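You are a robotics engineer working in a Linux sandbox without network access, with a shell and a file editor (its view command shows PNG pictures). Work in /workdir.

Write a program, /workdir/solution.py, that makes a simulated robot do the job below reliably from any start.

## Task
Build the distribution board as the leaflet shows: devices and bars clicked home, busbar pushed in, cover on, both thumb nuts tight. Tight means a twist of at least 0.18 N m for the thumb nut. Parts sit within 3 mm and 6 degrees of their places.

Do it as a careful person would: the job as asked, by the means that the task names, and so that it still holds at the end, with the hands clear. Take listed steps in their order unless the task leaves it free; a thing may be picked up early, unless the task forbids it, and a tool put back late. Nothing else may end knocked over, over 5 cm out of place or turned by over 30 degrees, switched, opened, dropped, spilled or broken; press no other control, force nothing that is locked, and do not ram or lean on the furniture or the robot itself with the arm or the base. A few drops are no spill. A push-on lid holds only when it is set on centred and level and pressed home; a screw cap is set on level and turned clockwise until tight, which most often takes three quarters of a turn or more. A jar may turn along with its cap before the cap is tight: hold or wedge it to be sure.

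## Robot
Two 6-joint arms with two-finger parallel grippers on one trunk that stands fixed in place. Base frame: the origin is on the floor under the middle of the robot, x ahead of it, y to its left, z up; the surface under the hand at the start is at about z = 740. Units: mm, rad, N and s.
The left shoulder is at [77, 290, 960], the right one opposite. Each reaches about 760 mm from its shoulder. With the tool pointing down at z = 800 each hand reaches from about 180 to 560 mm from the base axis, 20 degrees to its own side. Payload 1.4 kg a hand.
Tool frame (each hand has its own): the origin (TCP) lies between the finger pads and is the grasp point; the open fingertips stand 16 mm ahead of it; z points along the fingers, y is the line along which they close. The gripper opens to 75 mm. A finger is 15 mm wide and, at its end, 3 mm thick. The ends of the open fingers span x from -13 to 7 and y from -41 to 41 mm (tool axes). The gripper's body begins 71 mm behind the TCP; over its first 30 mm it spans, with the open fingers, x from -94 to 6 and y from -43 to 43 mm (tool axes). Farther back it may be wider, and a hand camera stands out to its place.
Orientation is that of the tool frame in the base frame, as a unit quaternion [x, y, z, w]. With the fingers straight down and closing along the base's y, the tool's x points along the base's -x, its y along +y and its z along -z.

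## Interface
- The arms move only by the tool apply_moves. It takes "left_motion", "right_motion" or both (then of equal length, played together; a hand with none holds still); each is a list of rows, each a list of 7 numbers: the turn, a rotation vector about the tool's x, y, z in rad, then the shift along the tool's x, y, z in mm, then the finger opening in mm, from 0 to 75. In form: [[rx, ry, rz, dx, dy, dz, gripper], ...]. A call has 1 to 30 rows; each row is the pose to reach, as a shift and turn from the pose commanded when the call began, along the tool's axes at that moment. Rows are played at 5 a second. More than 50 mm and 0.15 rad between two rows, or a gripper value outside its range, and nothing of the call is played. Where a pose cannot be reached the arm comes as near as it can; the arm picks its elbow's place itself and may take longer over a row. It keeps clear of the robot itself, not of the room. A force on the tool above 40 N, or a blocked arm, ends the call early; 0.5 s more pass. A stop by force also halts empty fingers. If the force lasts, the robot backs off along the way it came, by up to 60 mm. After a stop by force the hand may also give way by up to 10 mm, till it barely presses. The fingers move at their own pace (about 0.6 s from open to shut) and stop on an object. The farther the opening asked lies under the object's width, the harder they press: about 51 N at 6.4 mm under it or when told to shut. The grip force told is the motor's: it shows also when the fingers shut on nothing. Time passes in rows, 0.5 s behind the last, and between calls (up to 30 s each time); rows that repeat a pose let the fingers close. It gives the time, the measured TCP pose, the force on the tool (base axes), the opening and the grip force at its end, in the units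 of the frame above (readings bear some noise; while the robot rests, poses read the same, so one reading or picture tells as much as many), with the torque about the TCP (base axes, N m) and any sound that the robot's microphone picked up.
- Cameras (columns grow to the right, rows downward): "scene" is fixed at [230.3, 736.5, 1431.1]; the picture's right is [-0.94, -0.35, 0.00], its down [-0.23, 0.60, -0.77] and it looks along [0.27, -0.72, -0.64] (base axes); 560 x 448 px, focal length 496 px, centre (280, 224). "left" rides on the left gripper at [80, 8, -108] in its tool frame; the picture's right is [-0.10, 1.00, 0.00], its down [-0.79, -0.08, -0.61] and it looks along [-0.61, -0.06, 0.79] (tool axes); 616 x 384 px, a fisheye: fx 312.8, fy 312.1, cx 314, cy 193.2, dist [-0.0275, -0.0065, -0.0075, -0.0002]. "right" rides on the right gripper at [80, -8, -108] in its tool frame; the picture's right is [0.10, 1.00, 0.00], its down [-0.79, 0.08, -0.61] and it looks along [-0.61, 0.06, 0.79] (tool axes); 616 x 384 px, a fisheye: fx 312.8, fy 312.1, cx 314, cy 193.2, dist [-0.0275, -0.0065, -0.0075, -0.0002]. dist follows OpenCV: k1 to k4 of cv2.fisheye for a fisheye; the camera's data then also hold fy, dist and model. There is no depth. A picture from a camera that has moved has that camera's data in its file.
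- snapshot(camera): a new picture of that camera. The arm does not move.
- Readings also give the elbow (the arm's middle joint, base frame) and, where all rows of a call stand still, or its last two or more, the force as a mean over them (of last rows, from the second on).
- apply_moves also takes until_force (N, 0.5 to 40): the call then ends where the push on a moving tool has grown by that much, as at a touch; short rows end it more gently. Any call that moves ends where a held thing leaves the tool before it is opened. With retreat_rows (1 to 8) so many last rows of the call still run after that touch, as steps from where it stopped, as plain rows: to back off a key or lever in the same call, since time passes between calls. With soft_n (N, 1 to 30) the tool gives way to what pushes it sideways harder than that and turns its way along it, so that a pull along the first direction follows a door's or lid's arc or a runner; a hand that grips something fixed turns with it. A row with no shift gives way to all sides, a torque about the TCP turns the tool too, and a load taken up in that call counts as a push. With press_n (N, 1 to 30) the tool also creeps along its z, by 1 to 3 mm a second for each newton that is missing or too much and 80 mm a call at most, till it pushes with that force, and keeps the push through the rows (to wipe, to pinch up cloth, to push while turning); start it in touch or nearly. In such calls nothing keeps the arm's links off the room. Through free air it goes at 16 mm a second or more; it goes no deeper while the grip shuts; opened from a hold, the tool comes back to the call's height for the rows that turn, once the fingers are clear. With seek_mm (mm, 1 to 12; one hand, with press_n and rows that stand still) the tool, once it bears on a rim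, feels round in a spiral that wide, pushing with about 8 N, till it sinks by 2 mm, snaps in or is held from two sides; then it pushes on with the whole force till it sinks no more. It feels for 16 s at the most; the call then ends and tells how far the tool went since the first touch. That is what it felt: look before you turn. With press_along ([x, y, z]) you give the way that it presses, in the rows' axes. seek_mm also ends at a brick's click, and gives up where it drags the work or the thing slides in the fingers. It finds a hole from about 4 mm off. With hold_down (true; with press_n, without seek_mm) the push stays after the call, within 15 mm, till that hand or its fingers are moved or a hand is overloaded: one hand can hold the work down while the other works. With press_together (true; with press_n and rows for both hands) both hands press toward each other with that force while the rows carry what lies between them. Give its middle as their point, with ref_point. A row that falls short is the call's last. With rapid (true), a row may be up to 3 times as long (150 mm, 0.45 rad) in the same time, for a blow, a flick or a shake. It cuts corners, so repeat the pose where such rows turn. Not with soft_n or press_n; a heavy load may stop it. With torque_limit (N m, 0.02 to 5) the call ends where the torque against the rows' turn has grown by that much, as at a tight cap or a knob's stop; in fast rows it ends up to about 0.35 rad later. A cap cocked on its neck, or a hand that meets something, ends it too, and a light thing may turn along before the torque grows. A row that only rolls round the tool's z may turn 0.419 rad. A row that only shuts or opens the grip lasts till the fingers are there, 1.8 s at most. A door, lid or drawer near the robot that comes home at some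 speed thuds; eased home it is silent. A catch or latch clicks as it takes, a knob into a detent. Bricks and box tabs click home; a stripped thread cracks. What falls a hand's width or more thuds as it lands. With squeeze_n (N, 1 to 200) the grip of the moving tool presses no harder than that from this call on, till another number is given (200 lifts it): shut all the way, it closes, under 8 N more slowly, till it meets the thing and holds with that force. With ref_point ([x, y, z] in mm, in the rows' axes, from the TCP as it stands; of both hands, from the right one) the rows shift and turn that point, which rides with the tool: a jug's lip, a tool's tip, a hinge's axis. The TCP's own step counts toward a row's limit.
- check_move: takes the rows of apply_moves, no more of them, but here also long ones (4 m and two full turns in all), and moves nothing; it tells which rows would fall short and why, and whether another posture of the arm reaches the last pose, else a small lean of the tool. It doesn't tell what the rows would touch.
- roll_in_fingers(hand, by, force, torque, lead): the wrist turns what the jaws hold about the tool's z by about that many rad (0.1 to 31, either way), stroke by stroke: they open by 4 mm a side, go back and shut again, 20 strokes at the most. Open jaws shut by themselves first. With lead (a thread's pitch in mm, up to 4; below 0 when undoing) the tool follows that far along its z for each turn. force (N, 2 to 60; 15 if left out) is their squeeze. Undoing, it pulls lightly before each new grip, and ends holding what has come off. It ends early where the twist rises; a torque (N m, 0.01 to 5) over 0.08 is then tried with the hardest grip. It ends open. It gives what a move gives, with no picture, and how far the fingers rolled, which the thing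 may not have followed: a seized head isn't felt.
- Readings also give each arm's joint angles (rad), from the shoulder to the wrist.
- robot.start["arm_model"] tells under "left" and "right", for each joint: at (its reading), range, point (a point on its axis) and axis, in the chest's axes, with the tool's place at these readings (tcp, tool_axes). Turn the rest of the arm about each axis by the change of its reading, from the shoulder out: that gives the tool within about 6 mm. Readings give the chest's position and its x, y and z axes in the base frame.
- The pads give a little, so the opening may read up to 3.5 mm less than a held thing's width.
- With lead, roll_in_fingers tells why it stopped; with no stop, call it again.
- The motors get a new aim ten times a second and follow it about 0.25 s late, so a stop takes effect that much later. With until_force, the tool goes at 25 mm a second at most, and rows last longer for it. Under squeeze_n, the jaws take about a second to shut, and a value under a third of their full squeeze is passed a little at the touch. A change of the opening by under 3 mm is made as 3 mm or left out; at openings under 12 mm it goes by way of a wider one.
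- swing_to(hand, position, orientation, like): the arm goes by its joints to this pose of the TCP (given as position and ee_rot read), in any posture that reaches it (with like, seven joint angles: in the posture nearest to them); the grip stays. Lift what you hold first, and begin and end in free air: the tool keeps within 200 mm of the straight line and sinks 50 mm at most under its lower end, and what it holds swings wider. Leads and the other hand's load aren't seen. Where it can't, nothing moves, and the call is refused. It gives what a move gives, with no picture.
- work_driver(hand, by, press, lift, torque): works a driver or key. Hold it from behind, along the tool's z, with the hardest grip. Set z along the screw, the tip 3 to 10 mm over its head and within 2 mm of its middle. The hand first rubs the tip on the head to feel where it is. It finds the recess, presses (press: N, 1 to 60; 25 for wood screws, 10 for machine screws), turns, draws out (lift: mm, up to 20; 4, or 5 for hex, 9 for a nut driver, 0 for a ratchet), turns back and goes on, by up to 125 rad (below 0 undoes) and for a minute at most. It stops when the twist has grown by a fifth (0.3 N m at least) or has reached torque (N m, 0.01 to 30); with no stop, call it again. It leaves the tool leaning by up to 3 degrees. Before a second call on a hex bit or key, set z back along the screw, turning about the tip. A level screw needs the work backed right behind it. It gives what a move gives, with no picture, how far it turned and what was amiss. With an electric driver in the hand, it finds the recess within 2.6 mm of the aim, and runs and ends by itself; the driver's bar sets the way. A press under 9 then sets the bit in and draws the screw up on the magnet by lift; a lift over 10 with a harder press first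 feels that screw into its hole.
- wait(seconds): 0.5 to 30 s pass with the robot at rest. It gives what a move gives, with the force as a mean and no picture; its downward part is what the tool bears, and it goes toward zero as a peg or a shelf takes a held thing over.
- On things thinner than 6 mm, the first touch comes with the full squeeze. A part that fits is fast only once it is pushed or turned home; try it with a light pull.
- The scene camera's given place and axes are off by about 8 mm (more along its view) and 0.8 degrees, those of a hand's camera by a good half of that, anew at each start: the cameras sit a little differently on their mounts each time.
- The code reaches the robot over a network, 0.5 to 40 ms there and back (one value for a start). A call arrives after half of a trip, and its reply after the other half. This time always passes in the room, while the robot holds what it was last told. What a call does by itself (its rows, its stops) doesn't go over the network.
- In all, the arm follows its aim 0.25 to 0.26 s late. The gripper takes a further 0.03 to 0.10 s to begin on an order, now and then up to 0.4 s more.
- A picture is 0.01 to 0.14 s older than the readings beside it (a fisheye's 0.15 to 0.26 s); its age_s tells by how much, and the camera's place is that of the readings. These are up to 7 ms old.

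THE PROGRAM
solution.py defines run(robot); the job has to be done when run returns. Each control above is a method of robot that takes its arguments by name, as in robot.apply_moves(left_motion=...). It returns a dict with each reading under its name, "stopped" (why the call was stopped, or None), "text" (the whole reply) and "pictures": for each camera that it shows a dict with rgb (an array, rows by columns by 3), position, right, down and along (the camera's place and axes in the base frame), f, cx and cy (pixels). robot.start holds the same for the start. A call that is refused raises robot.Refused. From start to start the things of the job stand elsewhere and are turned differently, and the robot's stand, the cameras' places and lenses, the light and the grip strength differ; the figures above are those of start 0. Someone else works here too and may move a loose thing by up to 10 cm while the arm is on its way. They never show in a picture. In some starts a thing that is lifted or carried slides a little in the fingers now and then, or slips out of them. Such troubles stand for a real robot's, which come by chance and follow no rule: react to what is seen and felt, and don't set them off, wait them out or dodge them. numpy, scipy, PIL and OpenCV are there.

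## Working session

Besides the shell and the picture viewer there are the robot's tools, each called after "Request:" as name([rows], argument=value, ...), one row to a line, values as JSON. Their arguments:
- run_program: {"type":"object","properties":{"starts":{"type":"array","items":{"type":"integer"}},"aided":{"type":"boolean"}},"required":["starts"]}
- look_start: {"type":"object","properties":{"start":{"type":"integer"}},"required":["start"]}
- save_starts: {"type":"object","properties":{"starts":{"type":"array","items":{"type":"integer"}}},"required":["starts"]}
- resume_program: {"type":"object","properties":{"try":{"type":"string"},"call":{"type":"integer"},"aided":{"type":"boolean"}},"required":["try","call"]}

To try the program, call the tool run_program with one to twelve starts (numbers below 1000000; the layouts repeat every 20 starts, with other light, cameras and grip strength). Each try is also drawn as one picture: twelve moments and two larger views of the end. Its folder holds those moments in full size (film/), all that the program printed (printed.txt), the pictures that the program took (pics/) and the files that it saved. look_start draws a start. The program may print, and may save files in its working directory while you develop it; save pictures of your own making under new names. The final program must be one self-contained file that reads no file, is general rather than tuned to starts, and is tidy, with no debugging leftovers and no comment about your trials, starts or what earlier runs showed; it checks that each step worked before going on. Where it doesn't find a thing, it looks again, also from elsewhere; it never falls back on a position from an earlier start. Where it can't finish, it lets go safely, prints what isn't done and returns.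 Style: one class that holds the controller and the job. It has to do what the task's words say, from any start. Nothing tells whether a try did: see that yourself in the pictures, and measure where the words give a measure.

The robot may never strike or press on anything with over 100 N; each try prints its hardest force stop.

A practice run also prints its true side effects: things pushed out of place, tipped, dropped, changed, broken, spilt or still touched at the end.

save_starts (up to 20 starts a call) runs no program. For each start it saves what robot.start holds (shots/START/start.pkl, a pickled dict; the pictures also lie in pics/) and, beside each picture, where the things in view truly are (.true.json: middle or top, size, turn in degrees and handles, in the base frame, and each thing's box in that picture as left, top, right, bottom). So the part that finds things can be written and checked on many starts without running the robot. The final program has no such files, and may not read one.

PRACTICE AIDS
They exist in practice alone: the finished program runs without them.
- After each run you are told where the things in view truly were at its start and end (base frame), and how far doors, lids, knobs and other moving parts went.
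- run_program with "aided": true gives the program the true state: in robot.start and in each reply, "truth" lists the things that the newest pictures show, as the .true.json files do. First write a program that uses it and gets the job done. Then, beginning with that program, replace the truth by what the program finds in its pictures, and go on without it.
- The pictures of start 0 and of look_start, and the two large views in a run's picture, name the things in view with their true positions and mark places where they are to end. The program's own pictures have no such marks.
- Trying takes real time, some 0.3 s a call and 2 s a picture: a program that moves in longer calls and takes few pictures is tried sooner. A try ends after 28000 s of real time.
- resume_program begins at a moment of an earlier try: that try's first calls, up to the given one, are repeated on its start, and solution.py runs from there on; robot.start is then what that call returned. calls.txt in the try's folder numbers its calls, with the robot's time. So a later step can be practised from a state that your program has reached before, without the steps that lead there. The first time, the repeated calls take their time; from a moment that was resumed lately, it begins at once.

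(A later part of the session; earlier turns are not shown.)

```bash
cd /workdir && wc -l src/*.py && cat src/p_handle.py
```

```text
   181 src/a_geom.py
   148 src/b_models.py
   252 src/c_vision.py
   237 src/d_arm.py
   303 src/e_detect.py
   123 src/f_hunt.py
   320 src/m_job.py
   117 src/n_find.py
   180 src/o_plan.py
   303 src/p_handle.py
    89 src/q_nuts.py
    75 src/r_job.py
     3 src/z_run.py
  2331 total
    # ---- handling parts

    def best_fit(self, views, form, expected, starts, others, firm, enough):
        """Fits a shape from one start after another, till one of them shows enough of its edges."""
        best = Record(score=-1)
        for start in starts:
            best = max(best, fit_pose(views, form, start, (14, 10, 7, 5, 3, 2, 2), others, firm, expected), key=lambda fit: fit.score)
            if best.score > enough:
                break
        return best

    def refit(self, part, view, spread=15):
        """Fits a loose part, whose place is known within some millimetres, to a view."""
        starts = [shift(x, y) @ part.pose for x, y in itertools.product((0, -spread / 2, spread / 2), repeat=2)]
        return self.best_fit([view], part.sort.form, part.pose, starts, self.things(without=part),
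                             leeway(part.sort, part.pose, spread, 10), 0.55)

    def locate(self, part, view, spread=15):
        """The pose at which a view shows a loose part, or None if it is not there any more. A hidden part is taken on trust."""
        fit = self.refit(part, view, spread)
        gain, area = colour_gain(view, part.sort.form, fit.pose, self.things(without=part), 2)
        self.log("refit", part.sort.name, fit.score, gain / (area + 1), fit.count, fit.pose[:3, 3] - part.pose[:3, 3], apart(fit.pose, part.pose)[1])  # dev
        if fit.count < 20:
            return part.pose
        if credit(Record(edges=fit.score, colours=gain / (area + 1))) < 0.3 or gain < -0.25 * area:
            self.lose(part)
            return None
        part.pose = grounded(part.sort, fit.pose) if resting(part.sort, part.pose) else fit.pose
        return fit.pose

    def check_grip(self, view):
        """Finds how the part sits in the fingers; tells whether that is about as expected."""
        arm = view.arm
        form, expected = arm.held.sort.form, self.pose(arm)
        slides = [np.eye(4), shift(z=6), shift(x=6), shift(x=-6)] + [turn(Y, degrees) for degrees in (-10, 10, -22, 22)]
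        starts = [self.tool(arm) @ shift(*PAD) @ slide @ shift(*-PAD) @ inverse(arm.grip) for slide in slides]
        firm = firmness(arm.grip @ shift(*PAD), (4, 0.4, 4), (1, 6, 1))
        fit = max(fit_pose([view], form, expected, (5, 3, 2, 2), self.things(), firm, expected),
                  self.best_fit([view], form, expected, starts, self.things(), firm, 0.5),
                  key=lambda option: option.score - apart(option.pose, expected)[0] / 100)
        self.log("grip", fit.score, fit.count, untwist(inverse(arm.grip) @ inverse(fit.pose) @ self.tool(arm)) * [1, 1, 1, 57, 57, 57])  # dev
        arm.grip = inverse(fit.pose) @ self.tool(arm)
        return apart(fit.pose, expected)[0] < 5

    def holding(self, arm):
        """Tells whether a hand still holds its part; if not, that part counts as lost."""
        if self.slipped(arm):
            self.log("LOST", arm.held.sort.name, self.read(arm, "width"), arm.width)  # dev
            part, tool = arm.held, self.tool(arm)
            self.let_go(arm)
            self.lose(part)
            self.mishaps.append((arm, tool))
        return arm.held is not None

    def take_aim(self, part, move):
        """Brings the open hand before a loose part; gives the tool pose that takes it, or None if the move does not fit."""
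        def tool_at(pose):
            return skewed(pose @ move.grip, move.skew)

        arm, planned = move.arm, tool_at(part.pose)
        sight = unit(middle_of(part) - (planned @ shift(z=-HOVER) @ arm.mount)[:3, 3])
        # A low camera hardly tells how far away a part is, so it looks from above first.
        overview = sight[2] > -0.55 and self.look_at(arm, middle_of(part), 0.4 * sight - Z, 200)
        if overview and self.locate(part, overview) is None:
            return None
        hover = tool_at(part.pose) @ shift(z=-HOVER)
        if not self.travel(arm, self.posture(arm, hover), min(move.width + SPARE, 75)):
            return None
        seen = self.locate(part, self.snap(arm), 2 if overview else 15)
        if seen is None or np.greater(apart(tool_at(seen), hover @ shift(z=HOVER)), (16, 10)).any():
            return None
        cost = self.holding_cost(arm, tool_at(part.pose), move.width, self.obstacles(without=part))
        self.log("aim", cost, move.taking, apart(tool_at(part.pose), planned)[0])  # dev
        return tool_at(seen) if cost < move.taking + 4 or apart(tool_at(part.pose), planned)[0] < 3 else None

    def pick(self, part, move):
        """Takes a loose part; tells whether it is held."""
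        arm, planned = move.arm, skewed(part.pose @ move.grip, move.skew)
        tool = self.take_aim(part, move)
        if tool is None:
            self.log("REPLAN")  # dev
            self.mishaps.append((arm, planned))
            return False
        arrived = (self.settle(arm, tool @ shift(z=-22), 1.6) and np.linalg.norm(self.servo(arm, tool @ shift(z=-8))) < 9
                   and self.settle(arm, tool, 1.2, tries=3))
        if not arrived:
            self.log("BLOCKED PICK")  # dev
            self.mishaps.append((arm, planned))
            self.glide(arm, tool @ shift(z=-HOVER))
            return False
        off = untwist(inverse(tool) @ self.tool(arm))
        self.hold(arm, 2, 0)
        self.hold(arm, 2)
        arm.held, arm.grip, arm.width = part, move.grip @ twist(off * (1, 0, 1, 0, 1, 0)), move.width
        self.loose = [other for other in self.loose if other is not part]
        if self.holding(arm):
            self.glide(arm, shift(z=18) @ self.pose(arm))
        return self.holding(arm)

    def let_go(self, arm):
        """Eases off, opens the fingers and draws them back."""
        part, arm.held = arm.held, None
        part.pose, arm.grip = self.pose(arm), np.eye(4)
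        self.aim_at(arm, self.angles(arm) + 0.5 * arm.trim, 25.0)
        tool = self.tool(arm)
        self.hold(arm, 2, min(max(arm.width, self.read(arm, "width")) + SPARE, 75))
        self.glide(arm, tool @ shift(z=-HOVER), 14.0)

    def set_down(self, arm, place):
        """Stands the held part on the table; tells whether the hand is free."""
        part = arm.held
        arrived = self.travel(arm, self.posture(arm, shift(z=20) @ place))
        if arrived:
            self.check_grip(self.snap(arm))
        if not (arrived and np.isfinite(self.holding_cost(arm, shift(z=4) @ place @ arm.grip, arm.width, self.obstacles()))):
            self.mishaps.append((arm, place @ arm.grip))
            return arm.held is None
        self.settle(arm, shift(z=7) @ place, 2.0)
        self.push(arm, shift(z=-2) @ place, -3 * Z, step=4.0)
        self.log("down", untwist(inverse(place) @ self.pose(arm)) * [1, 1, 1, 57, 57, 57])  # dev
        if self.holding(arm):
            self.let_go(arm)
            self.loose.append(part)
            part.pose = grounded(part.sort, part.pose)
            if apart(part.pose, place)[1] > 15:
                self.lose(part)
        return True

    def put_back(self, arm):
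        """Sets the held part down wherever that is easiest, tilted if it has turned too far in the fingers."""
        part, solids = arm.held, self.obstacles()
        level = self.free_places(part, ())[0]
        tilted = DOWN @ inverse(arm.grip)
        tilted = shift(*-carry(tilted, part.sort.middle)[:2], -carry(tilted, part.sort.form.corners)[..., 2].min()) @ tilted
        places = np.concatenate([level, [shift(*carry(place, part.sort.middle)[:2], TABLE_TOP) @ turn(Z, 40 * k) @ tilted
                                         for k, place in enumerate(level)]])
        tools = places @ arm.grip
        costs = (self.reach_costs(arm, tools) + np.linalg.norm(tools[:, :3, 3] - self.tool(arm)[:3, 3], axis=1) / 200
                 + np.repeat((0, 15), len(level)) + [self.table_cost(tool, arm.width) for tool in tools])
        options = [(costs[k] + self.room_cost(arm, tools[k], arm.width, solids), k) for k in costs.argsort()[:80]]
        return any(self.set_down(arm, places[k]) for cost, k in sorted(options)[:2] if np.isfinite(cost))

    def drag(self, part):
        """Slides a part that is hard to take where it lies, with a fingertip on its top; tells whether it tried."""
        slide = self.plan_drag(part)
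        if slide is None:
            return False
        arm, planned = slide.arm, middle_of(part)
        self.log("DRAG", part.sort.name, arm.name, planned, slide.way, slide.tool[:3, 2])  # dev
        arrived = self.travel(arm, self.posture(arm, shift(z=30) @ slide.tool @ shift(z=-20)), 0)
        seen = self.locate(part, self.snap(arm)) if arrived else None
        if seen is None or np.linalg.norm(carry(seen, part.sort.middle) - planned) > 15:
            self.mishaps.append((arm, slide.tool))
            return True
        tool = shift(*carry(seen, part.sort.middle) - planned) @ slide.tool
        self.settle(arm, shift(z=8) @ tool, 1.5)
        self.push(arm, tool, -4 * Z, TIP)
        shares = np.linspace(0, 1, int(np.linalg.norm(slide.way) / 5))
        self.play(arm, [self.bearing(arm, shift(*share * slide.way) @ tool, -4 * Z, TIP) + arm.trim for share in shares])
        self.glide(arm, shift(z=30) @ self.tool(arm))
        part.pose = shift(*slide.way) @ part.pose
        self.lose(part)
        return True

    # ---- fitting parts

    def sight_assembly(self, view, others):
        """The pose of the board as one view finds it, which is the most exact for that hand near that place."""
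        form = joined([(BOARD, np.eye(4))] + [(part.sort.form, part.seat) for part in self.mounted])
        others = others + [(part.sort.form, part.pose) for part in self.loose]
        starts = [shift(*view.camera[:3, :2] @ step) @ self.board for step in itertools.product((0, -6, 6), repeat=2)]
        fit = self.best_fit([view], form, self.board, starts, others, firmness(np.eye(4), 2.5, 0.3), 0.4)
        self.log("local board", fit.score, fit.count, untwist(inverse(self.board) @ fit.pose) * [1, 1, 1, 57, 57, 57])  # dev
        return fit.pose

    def before(self, sort, seat, distance, aside=0.0):
        """The pose on the board of a part that is on its way into a seat."""
        return shift(*aside * sort.entry.aside - distance * sort.entry.way) @ seat

    def stand_by(self, arm, seat):
        """The posture in which a held part waits near its seat for the last look."""
        sort, solids, balls = arm.held.sort, self.obstacles(), self.riding_balls(arm, ())
        postures = [self.posture(arm, self.board @ self.before(sort, seat, sort.entry.lead + extra, aside))
                    for extra, aside in ((5, 14), (5, 9), (17, 14), (17, 9), (32, 9))]
        return max(postures, key=lambda angles: min(self.gap(arm, angles, solids, balls), 9, 200 * slack(arm.chain, angles)))

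    def ease_in(self, arm, board, seat):
        """Creeps up to a seat, and enters it only once the part is in line; tells whether the way was free."""
        sort = arm.held.sort
        way, depth = board[:3, :3] @ sort.entry.way, sort.entry.depth
        if not self.settle(arm, board @ self.before(sort, seat, sort.entry.lead, 5), 1.5, tries=4):
            return False
        for distance in np.arange(sort.entry.lead - 5, depth + 7, -5):
            self.servo(arm, board @ self.before(sort, seat, distance, 5))
        distance = depth + 6.0
        while distance > 0:
            miss = self.servo(arm, board @ self.before(sort, seat, distance, 0.3))
            astray = np.linalg.norm(np.cross(miss, way))
            if astray > 7 or miss @ way < -11:
                return False
            distance -= 5 if distance < depth - 4 else 2.2 if astray < 0.9 or distance < depth + 1 else 0.6
        return True

    def drive(self, arm, pose, way, forces, point=(0, 0, 0)):
        """Pushes harder and harder till something clicks, then eases off; tells whether it did."""
        clicks = self.clicks
        for force in forces:
            whole = self.push(arm, pose, force * way, point)
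            self.log("PUSH", force, untwist(inverse(pose) @ self.pose(arm)) * [1, 1, 1, 57, 57, 57])  # dev
            if self.clicks > clicks or not whole:
                break
        self.push(arm, pose, 2 * way, point)
        return self.clicks > clicks

    def inspect(self, arm, part, seat):
        """Looks at a part that should be in its seat; tells whether it is, and the board's pose."""
        view = self.snap(arm)
        board = self.sight_assembly(view, [(part.sort.form, self.board @ seat)])
        others = [(form, board @ inverse(self.board) @ pose) for form, pose in self.fixtures()]
        starts = [board @ self.before(part.sort, seat, distance) for distance in (0, 5, part.sort.entry.depth)]
        fit = self.best_fit([view], part.sort.form, starts[0], starts, others, firmness(np.eye(4), 4, 3), 0.5)
        self.log("INSPECT", part.sort.name, fit.score, fit.count, untwist(inverse(board @ seat) @ fit.pose) * [1, 1, 1, 57, 57, 57])  # dev
        part.pose = self.board @ inverse(board) @ fit.pose
        return fit.score > 0.25 and np.less(apart(fit.pose, board @ seat), (3.2, 5)).all(), board

    def press_home(self, part, seat, board):
        """Presses a part that lies in its seat with shut fingers; tells whether it clicked."""
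        way, spot = board[:3, :3] @ part.sort.entry.way, carry(board @ seat, part.sort.entry.button)
        solids = solids_of(self.furniture() + self.things() + [(part.sort.form, self.board @ seat)])
        best = self.fingertip([carry(self.board @ seat, part.sort.entry.button)], way, solids)
        self.log("PRESS", best.cost, best.cost < 99 and (best.arm.name, best.tool[:3, 2]))  # dev
        if not np.isfinite(best.cost):
            return False
        arm, tool = best.arm, shift(*spot) @ best.tool
        self.loose.append(part)
        away = shift(*-14 * way) @ tool @ shift(z=-10)
        arrived = self.travel(arm, self.posture(arm, away), 0)
        self.loose.pop()
        if not arrived:
            self.mishaps.append((arm, tool))
            return False
        tool = self.sight_assembly(self.snap(arm), [(part.sort.form, part.pose)]) @ inverse(board) @ tool
        self.settle(arm, shift(*-5 * way) @ tool, 1.0)
        self.servo(arm, tool)
        clicked = self.drive(arm, tool, unit(2 * way + tool[:3, 2]), (6, 14, 20, 24, 28, 32), TIP)
        self.glide(arm, away)
        return clicked

    def press_in(self, arm, board, seat):
        """Pushes the held part, which has entered its seat, as far as it goes; tells whether it is in, or nearly."""
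        entry, clicks = arm.held.sort.entry, self.clicks
        way, snug = board[:3, :3] @ entry.way, board[:3, :3] @ entry.snug

        def near(short):
            miss = (board @ seat - self.pose(arm))[:3, 3]
            self.log("SHORT", miss @ way, np.linalg.norm(np.cross(miss, way)), self.clicks > clicks)  # dev
            return self.clicks > clicks or miss @ way < short and np.linalg.norm(np.cross(miss, way)) < short + 2

        if snug.any():
            self.push(arm, board @ seat, 0.5 * way + 4 * snug, step=8.0)
        self.push(arm, board @ seat, 5 * way + 2 * snug)
        if near(7) and self.clicks == clicks:
            self.drive(arm, board @ seat, way, (9,) if entry.button is None else (10, 15, 19, 23, 27))
        return near(3.5)

    def push_in(self, arm, board, seat):
        """Puts the held part into a seat, and tells whether it is home; one that sticks is drawn back."""
        part, entry, clicks = arm.held, arm.held.sort.entry, self.clicks
        entered = self.ease_in(arm, board, seat) and self.press_in(arm, board, seat)
        clicked = self.clicks > clicks
        self.log("ENTERED", entered, clicked)  # dev
        if not self.holding(arm):
            return False
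        if not (entered or clicked):
            arm.trim = np.zeros(6)
            self.glide(arm, board @ self.before(part.sort, inverse(board) @ self.pose(arm), entry.lead + 5, 2))
            return False
        self.let_go(arm)
        placed, board = self.inspect(arm, part, seat)
        if clicked or placed and (entry.button is None or any(self.press_home(part, seat, board) for _ in range(2))):
            return True
        self.loose.append(part)
        return False

    def install(self, arm, seat):
        """Brings the held part into a seat, in a few goes. One that has slid far in the fingers gets a second look."""
        part = arm.held
        for _ in range(4):
            if not (self.holding(arm) and self.travel(arm, self.stand_by(arm, seat))):
                break
            view = self.snap(arm)
            if not self.check_grip(view):
                continue
            board = self.sight_assembly(view, [(part.sort.form, self.pose(arm))])
            hand = carry_balls(self.board @ seat @ arm.grip, np.vstack([arm.balls, finger_balls(arm.width)]))
            if clearance(self.obstacles(), hand) < -1.5:
                self.log("GRIP WONT DO")  # dev
                break
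            if self.screw_on(arm, board @ seat) if part.sort is NUT else self.push_in(arm, board, seat):
                part.seat = seat
                self.mounted.append(part)
                return
        self.mishaps.append((arm, self.board @ seat @ arm.grip))
```

```bash
cd /workdir && cat src/m_job.py
```

```text
# ---------------------------------------------------------------- the controller

DOWN = turn(Y, 180)
SKEWS = (0, -12, 12, -24, 24)  # degrees by which closing fingers may turn a part that is hard to reach
STRETCH = 138.0  # how far the aim may lie from the tool before the arm counts as blocked
FLEX = 0.8  # how far the arm bends, unseen by its readings, under a light touch
TIGHT = 0.52  # N m on a thumb nut: what is asked, and what the joints' friction may add to the reading
# Where the left hand takes pictures of the table: x, y, heading and lean. The right hand mirrors them.
STATIONS = [(280, 100, 0, 0), (280, 260, 0, 0), (520, 160, 90, 20), (560, 360, 120, 20), (260, 460, 15, 0),
            (400, 520, -60, 0), (440, 400, -90, 20), (520, 440, -90, 20), (560, 240, -120, 20)]
# How it looks at a place from several sides: the slopes of its line of sight, outward and sideways, and the distance.
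LOOKS = [(0.6, 0.05, 350), (1.2, -0.1, 300), (0.65, 0.6, 300), (-0.1, 0.45, 290), (0.25, -0.3, 280), (0.75, -0.7, 280),
         (0, -0.8, 280), (-0.6, -0.2, 280), (-0.45, 0.8, 280), (1.1, 0.8, 300), (0.9, -0.3, 280), (1.5, 0.3, 320)]


def aimed_cameras(target, direction, distance, spins):
    """Camera poses, at several spins, that look along a direction and show a target clear of the shut fingers."""
    ahead = unit(np.asarray(direction, float))
    across = unit(np.cross(ahead, Y if abs(ahead[1]) < 0.9 else X))
    sight = frame(np.c_[across, np.cross(ahead, across), ahead], target - distance * ahead)
    return np.array([sight @ turn(Z, spin) @ turn(X, -19) for spin in spins])


def behind_trunk(eyes, points):
    """Whether the top of the trunk hides points on the table."""
    edge, side, top = SHELF.high
    crossing = eyes + (points - eyes) * (eyes[..., 2:] - top) / np.maximum(eyes[..., 2:] - TABLE_TOP, 1)
    return (eyes[..., 2] > top) & (crossing[..., 0] < edge + 8) & (np.abs(crossing[..., 1]) < side)


def skewed(tools, degrees):
    """Tool poses turned about the upright through their pads."""
    turned = turn(Z, degrees) @ tools
    turned[..., :3, 3] += ((tools - turned) @ np.r_[PAD, 1])[..., :3]
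    return turned


def centred(grip):
    """A grip on a thumb nut, moved to the middle of its rim."""
    return frame(grip[:3, :3], (0, 0, 12)) @ shift(*-PAD)


class BoardBuilder:
    """Drives the two arms and builds the distribution board."""

    def __init__(self, robot):
        self.robot = robot
        self.reading = robot.start
        self.arms = [self.new_arm("right", -1), self.new_arm("left", 1)]
        self.board = shift(500, -50, TABLE_TOP + PLATE) @ turn(Z, -90)
        self.leaflet = (LEAFLET_STAND, shift(665, -50, TABLE_TOP))
        self.unsure = True
        self.loose = []
        self.lost = []
        self.mounted = []
        self.outline = None
        self.mishaps = []
        self.clicks = 0

    def new_arm(self, name, side):
        start = self.robot.start
        picture = start["pictures"][name]
        arm = Record(name=name, side=side, errors=np.zeros(len(ERROR_SPREAD)), sightings=[], held=None, grip=np.eye(4),
                     chain=chain_of(start["arm_model"][name], np.array(start["chest position"])), trim=np.zeros(6),
                     opening=min(start[name + "_width"], 75), lens=lens_of(picture), doubt=1.0, spin=0, parked=False)
        arm.aim = self.read_pose(arm)
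        axes = np.transpose([picture[key] for key in ("right", "down", "along")])
        arm.mount = inverse(arm.aim) @ frame(axes, picture["position"])
        arm.balls = hand_balls(arm.mount[:3, 3])
        return arm

    # ---- readings

    def note(self, reply):
        self.reading = {**self.reading, **reply}
        self.clicks += any(line.startswith("heard") and ("snap" in line or "click" in line) for line in reply["text"].splitlines())

    def read(self, arm, what):
        return np.array(self.reading[f"{arm.name}_{what}"], float)

    def read_pose(self, arm):
        return frame(Rotation.from_quat(self.read(arm, "ee_rot")).as_matrix(), self.read(arm, "position"))

    def slipped(self, arm):
        return arm.held is not None and not -5 < self.read(arm, "width") - arm.width < 2.5

    def angles(self, arm):
        return angles_of(arm.chain, self.read_pose(arm))

    def tool(self, arm):
        return true_pose(arm.chain, arm.errors, self.angles(arm))

    def pose(self, arm):
        """The pose of the held part, or else of the tool."""
        return self.tool(arm) @ inverse(arm.grip)

    def posture(self, arm, pose):
        """The motor angles that give the held part, or else the tool, a pose."""
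        return motor_angles(arm.chain, arm.errors, pose @ arm.grip)

    # ---- moving

    def play(self, arm, path, openings=None, **options):
        """Plays rows of motor angles; tells whether they all ran. A hand that has lost its part stays where it is."""
        if self.slipped(arm):
            return False
        lead = self.rows_along(arm, np.linspace(angles_of(arm.chain, arm.aim), path[0], 9), 46)[:-1]
        poses = tool_pose(arm.chain, np.vstack([lead, path]))
        openings = np.r_[[arm.opening] * len(lead), np.broadcast_to(arm.opening if openings is None else openings, len(path))]
        for first in range(0, len(poses), 24):
            batch = slice(first, first + 24)
            steps = untwist(inverse(arm.aim) @ poses[batch])
            rows = np.c_[steps[:, 3:], steps[:, :3], openings[batch]].tolist()
            self.note(self.robot.apply_moves(**{arm.name + "_motion": rows}, **options))
            arm.aim, arm.opening = poses[batch][-1], rows[-1][-1]
            self.log_move(arm, rows, options)  # dev
            if self.reading["stopped"] or "out of reach" in self.reading["text"]:
                arm.aim, arm.doubt = self.read_pose(arm), 1.0
                return False
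        return True

    def hold(self, arm, rows=1, opening=None):
        return self.play(arm, [angles_of(arm.chain, arm.aim)] * rows, opening)

    def rows_along(self, arm, postures, step):
        """Spaces rows along a list of postures so that the tool goes about a step per row."""
        poses = tool_pose(arm.chain, postures)
        moves = untwist(inverse(poses[:-1]) @ poses[1:])
        effort = np.maximum(np.linalg.norm(moves[:, :3], axis=1), 340 * np.linalg.norm(moves[:, 3:], axis=1)) / step
        total = np.r_[0, np.cumsum(effort + 1e-6)]
        marks = np.linspace(0, total[-1], int(total[-1]) + 2)[1:]
        return np.stack([np.interp(marks, total, column) for column in postures.T], 1)

    def aim_at(self, arm, angles, step=12.0, **options):
        return self.play(arm, self.rows_along(arm, np.linspace(angles_of(arm.chain, arm.aim), angles, 9), step), **options)

    def glide(self, arm, pose, step=12.0, **options):
        """Moves a short way, keeping the correction that the last settling found."""
        return self.aim_at(arm, self.posture(arm, pose) + arm.trim, step, **options)

    def servo(self, arm, pose):
        """Glides to a pose, corrects the aim for the joints' friction, and returns how far off the pose was."""
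        if not self.glide(arm, pose):
            return np.full(3, 99.0)
        arm.trim = np.clip(arm.trim + 0.7 * (self.posture(arm, pose) - self.angles(arm)), -0.04, 0.04)
        self.log("servo", self.pose(arm)[:3, 3] - pose[:3, 3], untwist(inverse(pose) @ self.pose(arm))[3:] * 57.3)  # dev
        return self.pose(arm)[:3, 3] - pose[:3, 3]

    def settle(self, arm, pose, tolerance, tries=6):
        """Moves a short way through free air, as closely as asked."""
        for _ in range(tries):
            miss = np.linalg.norm(self.servo(arm, pose) * (1, 1, 0.6))
            if not tolerance < miss < 50:
                break
        return miss < tolerance + 3

    def bearing(self, arm, pose, force, point=(0, 0, 0)):
        """The motor angles that aim for a pose, and so far beyond it that a point of what is carried exerts a force there."""
        angles = self.posture(arm, pose)
        return angles + aim_beyond(arm.chain, arm.errors, angles, carry(inverse(arm.grip), point), force)

    def push(self, arm, pose, force, point=(0, 0, 0), step=24.0):
        """Bears on something at a pose; tells whether the whole force could be had."""
        angles = self.posture(arm, pose) + arm.trim
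        beyond = self.bearing(arm, pose, force, point) + arm.trim - angles
        stretch = apart(*tool_pose(arm.chain, np.array([angles, angles + beyond])))[0]
        beyond *= STRETCH / max(stretch, STRETCH)
        return self.aim_at(arm, limited(arm.chain, angles + beyond, 0.02), step) and stretch < STRETCH

    def furniture(self):
        unknown = [(CLUTTER, np.eye(4))] + [(HEAP, self.board)] * bool(self.lost)
        return [(TABLE, np.eye(4)), (TRUNK, np.eye(4)), self.leaflet] + unknown * self.unsure

    def fixtures(self, mounted=None):
        return [(BOARD, self.board)] + [(part.sort.form, self.board @ part.seat) for part in mounted or self.mounted]

    def things(self, without=None, mounted=None):
        return self.fixtures(mounted) + [(part.sort.form, part.pose) for part in self.loose if part is not without]

    def obstacles(self, without=None, mounted=None):
        return solids_of(self.furniture() + self.things(without, mounted))

    def gap(self, arm, angles, solids, balls):
        """The clearance of the arm, with balls that ride on its tool, at some motor angles."""
        return min(clearance(solids, carry_balls(true_pose(arm.chain, arm.errors, angles), balls)),
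                   clearance(solids, arm_balls(arm.chain, angles + arm.errors[:6])))

    def riding_balls(self, arm, openings):
        """Balls on the hand, with its fingers at some openings, and on what it holds."""
        if not arm.held:
            return np.vstack([arm.balls] + [finger_balls(round(opening))[::3] for opening in openings])
        points = carry(inverse(arm.grip), arm.held.sort.form.points[::4])
        return np.vstack([arm.balls, finger_balls(arm.width)[::3], np.c_[points, 0 * points[:, 0]]])

    def route(self, arm, goal, opening):
        """Postures that rise, cross over what is in the way and descend, with their clearances, or None."""
        start, solids = angles_of(arm.chain, arm.aim), self.obstacles()
        balls = [self.riding_balls(arm, openings) for openings in (np.linspace(arm.opening, opening, 4), [arm.opening], [opening])]
        ends = np.array([self.gap(arm, start, solids, balls[1]), self.gap(arm, goal, solids, balls[2])])
        heights = tool_pose(arm.chain, np.array([start, goal]))[:, 2, 3]
        for margin, rise in itertools.product((18, 8, 2.5) if ends[1] > 0 else (), (0, 20, 45, 75, 110, 150, 200, 260)):
            tops = [self.raised(arm, angles, heights.min() + rise - height) for angles, height in zip((start, goal), heights)]
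            legs = [self.rows_along(arm, np.linspace(*leg, 21), 14) for leg in (tops, (start, tops[0]), (tops[1], goal))]
            room = []
            for leg, riding, needed in zip(legs, balls, [max(margin, 8), *np.minimum(ends - 2, margin)]):
                room.append(list(itertools.takewhile(lambda gap: gap > needed,
                                                     (self.gap(arm, angles, solids, riding) for angles in leg))))
                if len(room[-1]) < len(leg):
                    break
            else:
                return [legs[1], legs[0], legs[2]], np.concatenate([room[1], room[0], room[2]])
        self.log("NO ROUTE", ends)  # dev
        return None

    def travel(self, arm, goal, opening=None):
        """Moves to a posture, slowly where it is tight; the fingers move only where they are clear.
        Tells whether the hand got there, with all that it held."""
        if arm.parked and not all(other.parked or self.park(other) for other in self.arms):
            return False
        opening = arm.opening if opening is None else opening
        route = self.route(arm, limited(arm.chain, goal, 0.04), opening)
        if route is None:
            return False
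        (rising, crossing, sinking), room = route
        postures = np.vstack([angles_of(arm.chain, arm.aim), rising, crossing, sinking])
        steps = ndimage.minimum_filter1d(np.clip(2.4 * room - 10, 12, 42), 3)
        path = self.rows_along(arm, postures, steps)
        risen, crossed = (np.abs(path - leg[-1]).sum(1).argmin() for leg in (rising, crossing))
        if opening != arm.opening:
            path = np.insert(path, [crossed] * max(0, 4 - crossed + risen), path[crossed], axis=0)
        arm.trim, arm.parked = np.zeros(6), False
        arrived = self.play(arm, path, np.where(np.arange(len(path)) > risen, opening, arm.opening))
        if arrived:
            self.trust_reading(arm)
        elif "robot's body" in self.reading["text"]:
            self.play(arm, [angles_of(arm.chain, shift(35) @ arm.aim)])
        return (arm.held is None or self.holding(arm)) and arrived

    def trust_reading(self, arm):
        """A stop leaves the commanded pose unknown; it is learnt again from the mean of readings in free air."""
        arm.aim = arm.aim @ twist(arm.doubt * untwist(inverse(arm.aim) @ self.read_pose(arm)))
        arm.doubt /= 1 + arm.doubt

    def raised(self, arm, angles, rise):
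        """A posture with the tool higher up, drawn in and turned as far as the joints demand."""
        if rise <= 0:
            return angles
        pose = shift(z=rise) @ tool_pose(arm.chain, angles)
        inward = unit((arm.chain.foot - pose[:3, 3]) * (1, 1, 0))
        for drawn in range(0, 200, 5):
            higher = angles_of(arm.chain, shift(*drawn * inward) @ pose)
            if higher[2] > 0.35:
                break
        return limited(arm.chain, higher, 0.04)

    def park(self, arm):
        rest = motor_angles(arm.chain, arm.errors, shift(250, 470 * arm.side, 980) @ DOWN)
        arm.parked = arm.parked or any(self.travel(arm, rest) for _ in range(3))
        return arm.parked

    # ---- looking

    def snap(self, arm):
        """Takes a picture with a hand's camera, once the arm has come to rest."""
        for _ in range(3):
            before = self.read_pose(arm)
            if self.hold(arm) and apart(before, self.read_pose(arm))[0] < 1.2:
                break
        reply = self.robot.snapshot(camera=arm.name)
        self.note(reply)
        opening, camera = float(self.read(arm, "width")), self.tool(arm) @ arm.mount
        clear = gripper_mask(arm.lens, arm.mount, opening) & trunk_mask(arm.lens, camera)
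        view = Record(arm=arm, lens=arm.lens, opening=opening, angles=self.angles(arm), camera=camera,
                      smooth=balanced(reply["pictures"][arm.name]["rgb"], clear), clear=clear)
        self.log_view(view, reply)  # dev
        return view

    def look_at(self, arm, target, direction, distance):
        """Takes a picture of a point from a direction, at a distance or somewhat more; returns None where the arm cannot."""
        solids, balls = self.obstacles(), np.vstack([arm.balls, finger_balls(0)[::3]])
        for extra in (0, 50, 100):
            cameras = aimed_cameras(np.asarray(target, float), direction, distance + extra, range(0, 360, 12))
            postures = motor_angles(arm.chain, arm.errors, cameras @ inverse(arm.mount))
            postures = postures[(slack(arm.chain, postures) > 0.08) & ~behind_trunk(cameras[:, :3, 3], target)]
            for angles in sorted(postures, key=lambda posture: np.abs(posture - self.angles(arm)).max()):
                if self.gap(arm, angles, solids, balls) > 20 and self.travel(arm, angles, 0):
                    return self.snap(arm)
        return None

    def sight_board(self, view):
        """Finds the board in a view and refines the arms' calibration with it."""
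        arm, best = view.arm, Record(score=0)
        guesses = [self.board] if arm.sightings else []
        for attempt in range(10):
            if attempt == len(guesses):
                guesses += [view.camera @ turn(axis, degrees) @ inverse(view.camera) @ pose
                            for pose in rough_board_poses(view)[:2]
                            for axis, degrees in ((X, 0), (X, 1), (Y, 1), (X, -1), (Y, -1))]
            best = max(best, fit_pose([view], BOARD, guesses[attempt], (14, 10, 7, 5, 3, 2, 2)), key=lambda fit: fit.score)
            if best.score > 0.55:
                break
        self.log("board", arm.name, attempt, best.score, best.pose[:3, 3])  # dev
        if best.score < 0.5:
            return False
        spread = np.linalg.inv(best.firm) + np.linalg.inv(firmness(np.eye(4), 0.7, 0.1))
        arm.sightings.append((view.angles, inverse(view.camera) @ best.pose, np.linalg.cholesky(np.linalg.inv(spread)).T))
        self.board = calibrate(self.arms, self.board)
        return True

    def find_mount(self, arm):
        """Finds the camera's place on the hand, from pictures of the open and the shut fingers."""
        views = []
        for opening in (75, 0):
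            self.travel(arm, motor_angles(arm.chain, arm.errors, shift(300, 400 * arm.side, 950) @ DOWN), opening)
            self.hold(arm, 3)
            views.append(self.snap(arm))
            views[-1].clear = np.ones_like(views[-1].clear)
        nominal = arm.mount  # dev
        arm.mount, score = fit_mount(views, arm.mount)
        self.log("mount", arm.name, score, untwist(inverse(nominal) @ arm.mount) * [1, 1, 1, 57, 57, 57])  # dev
```

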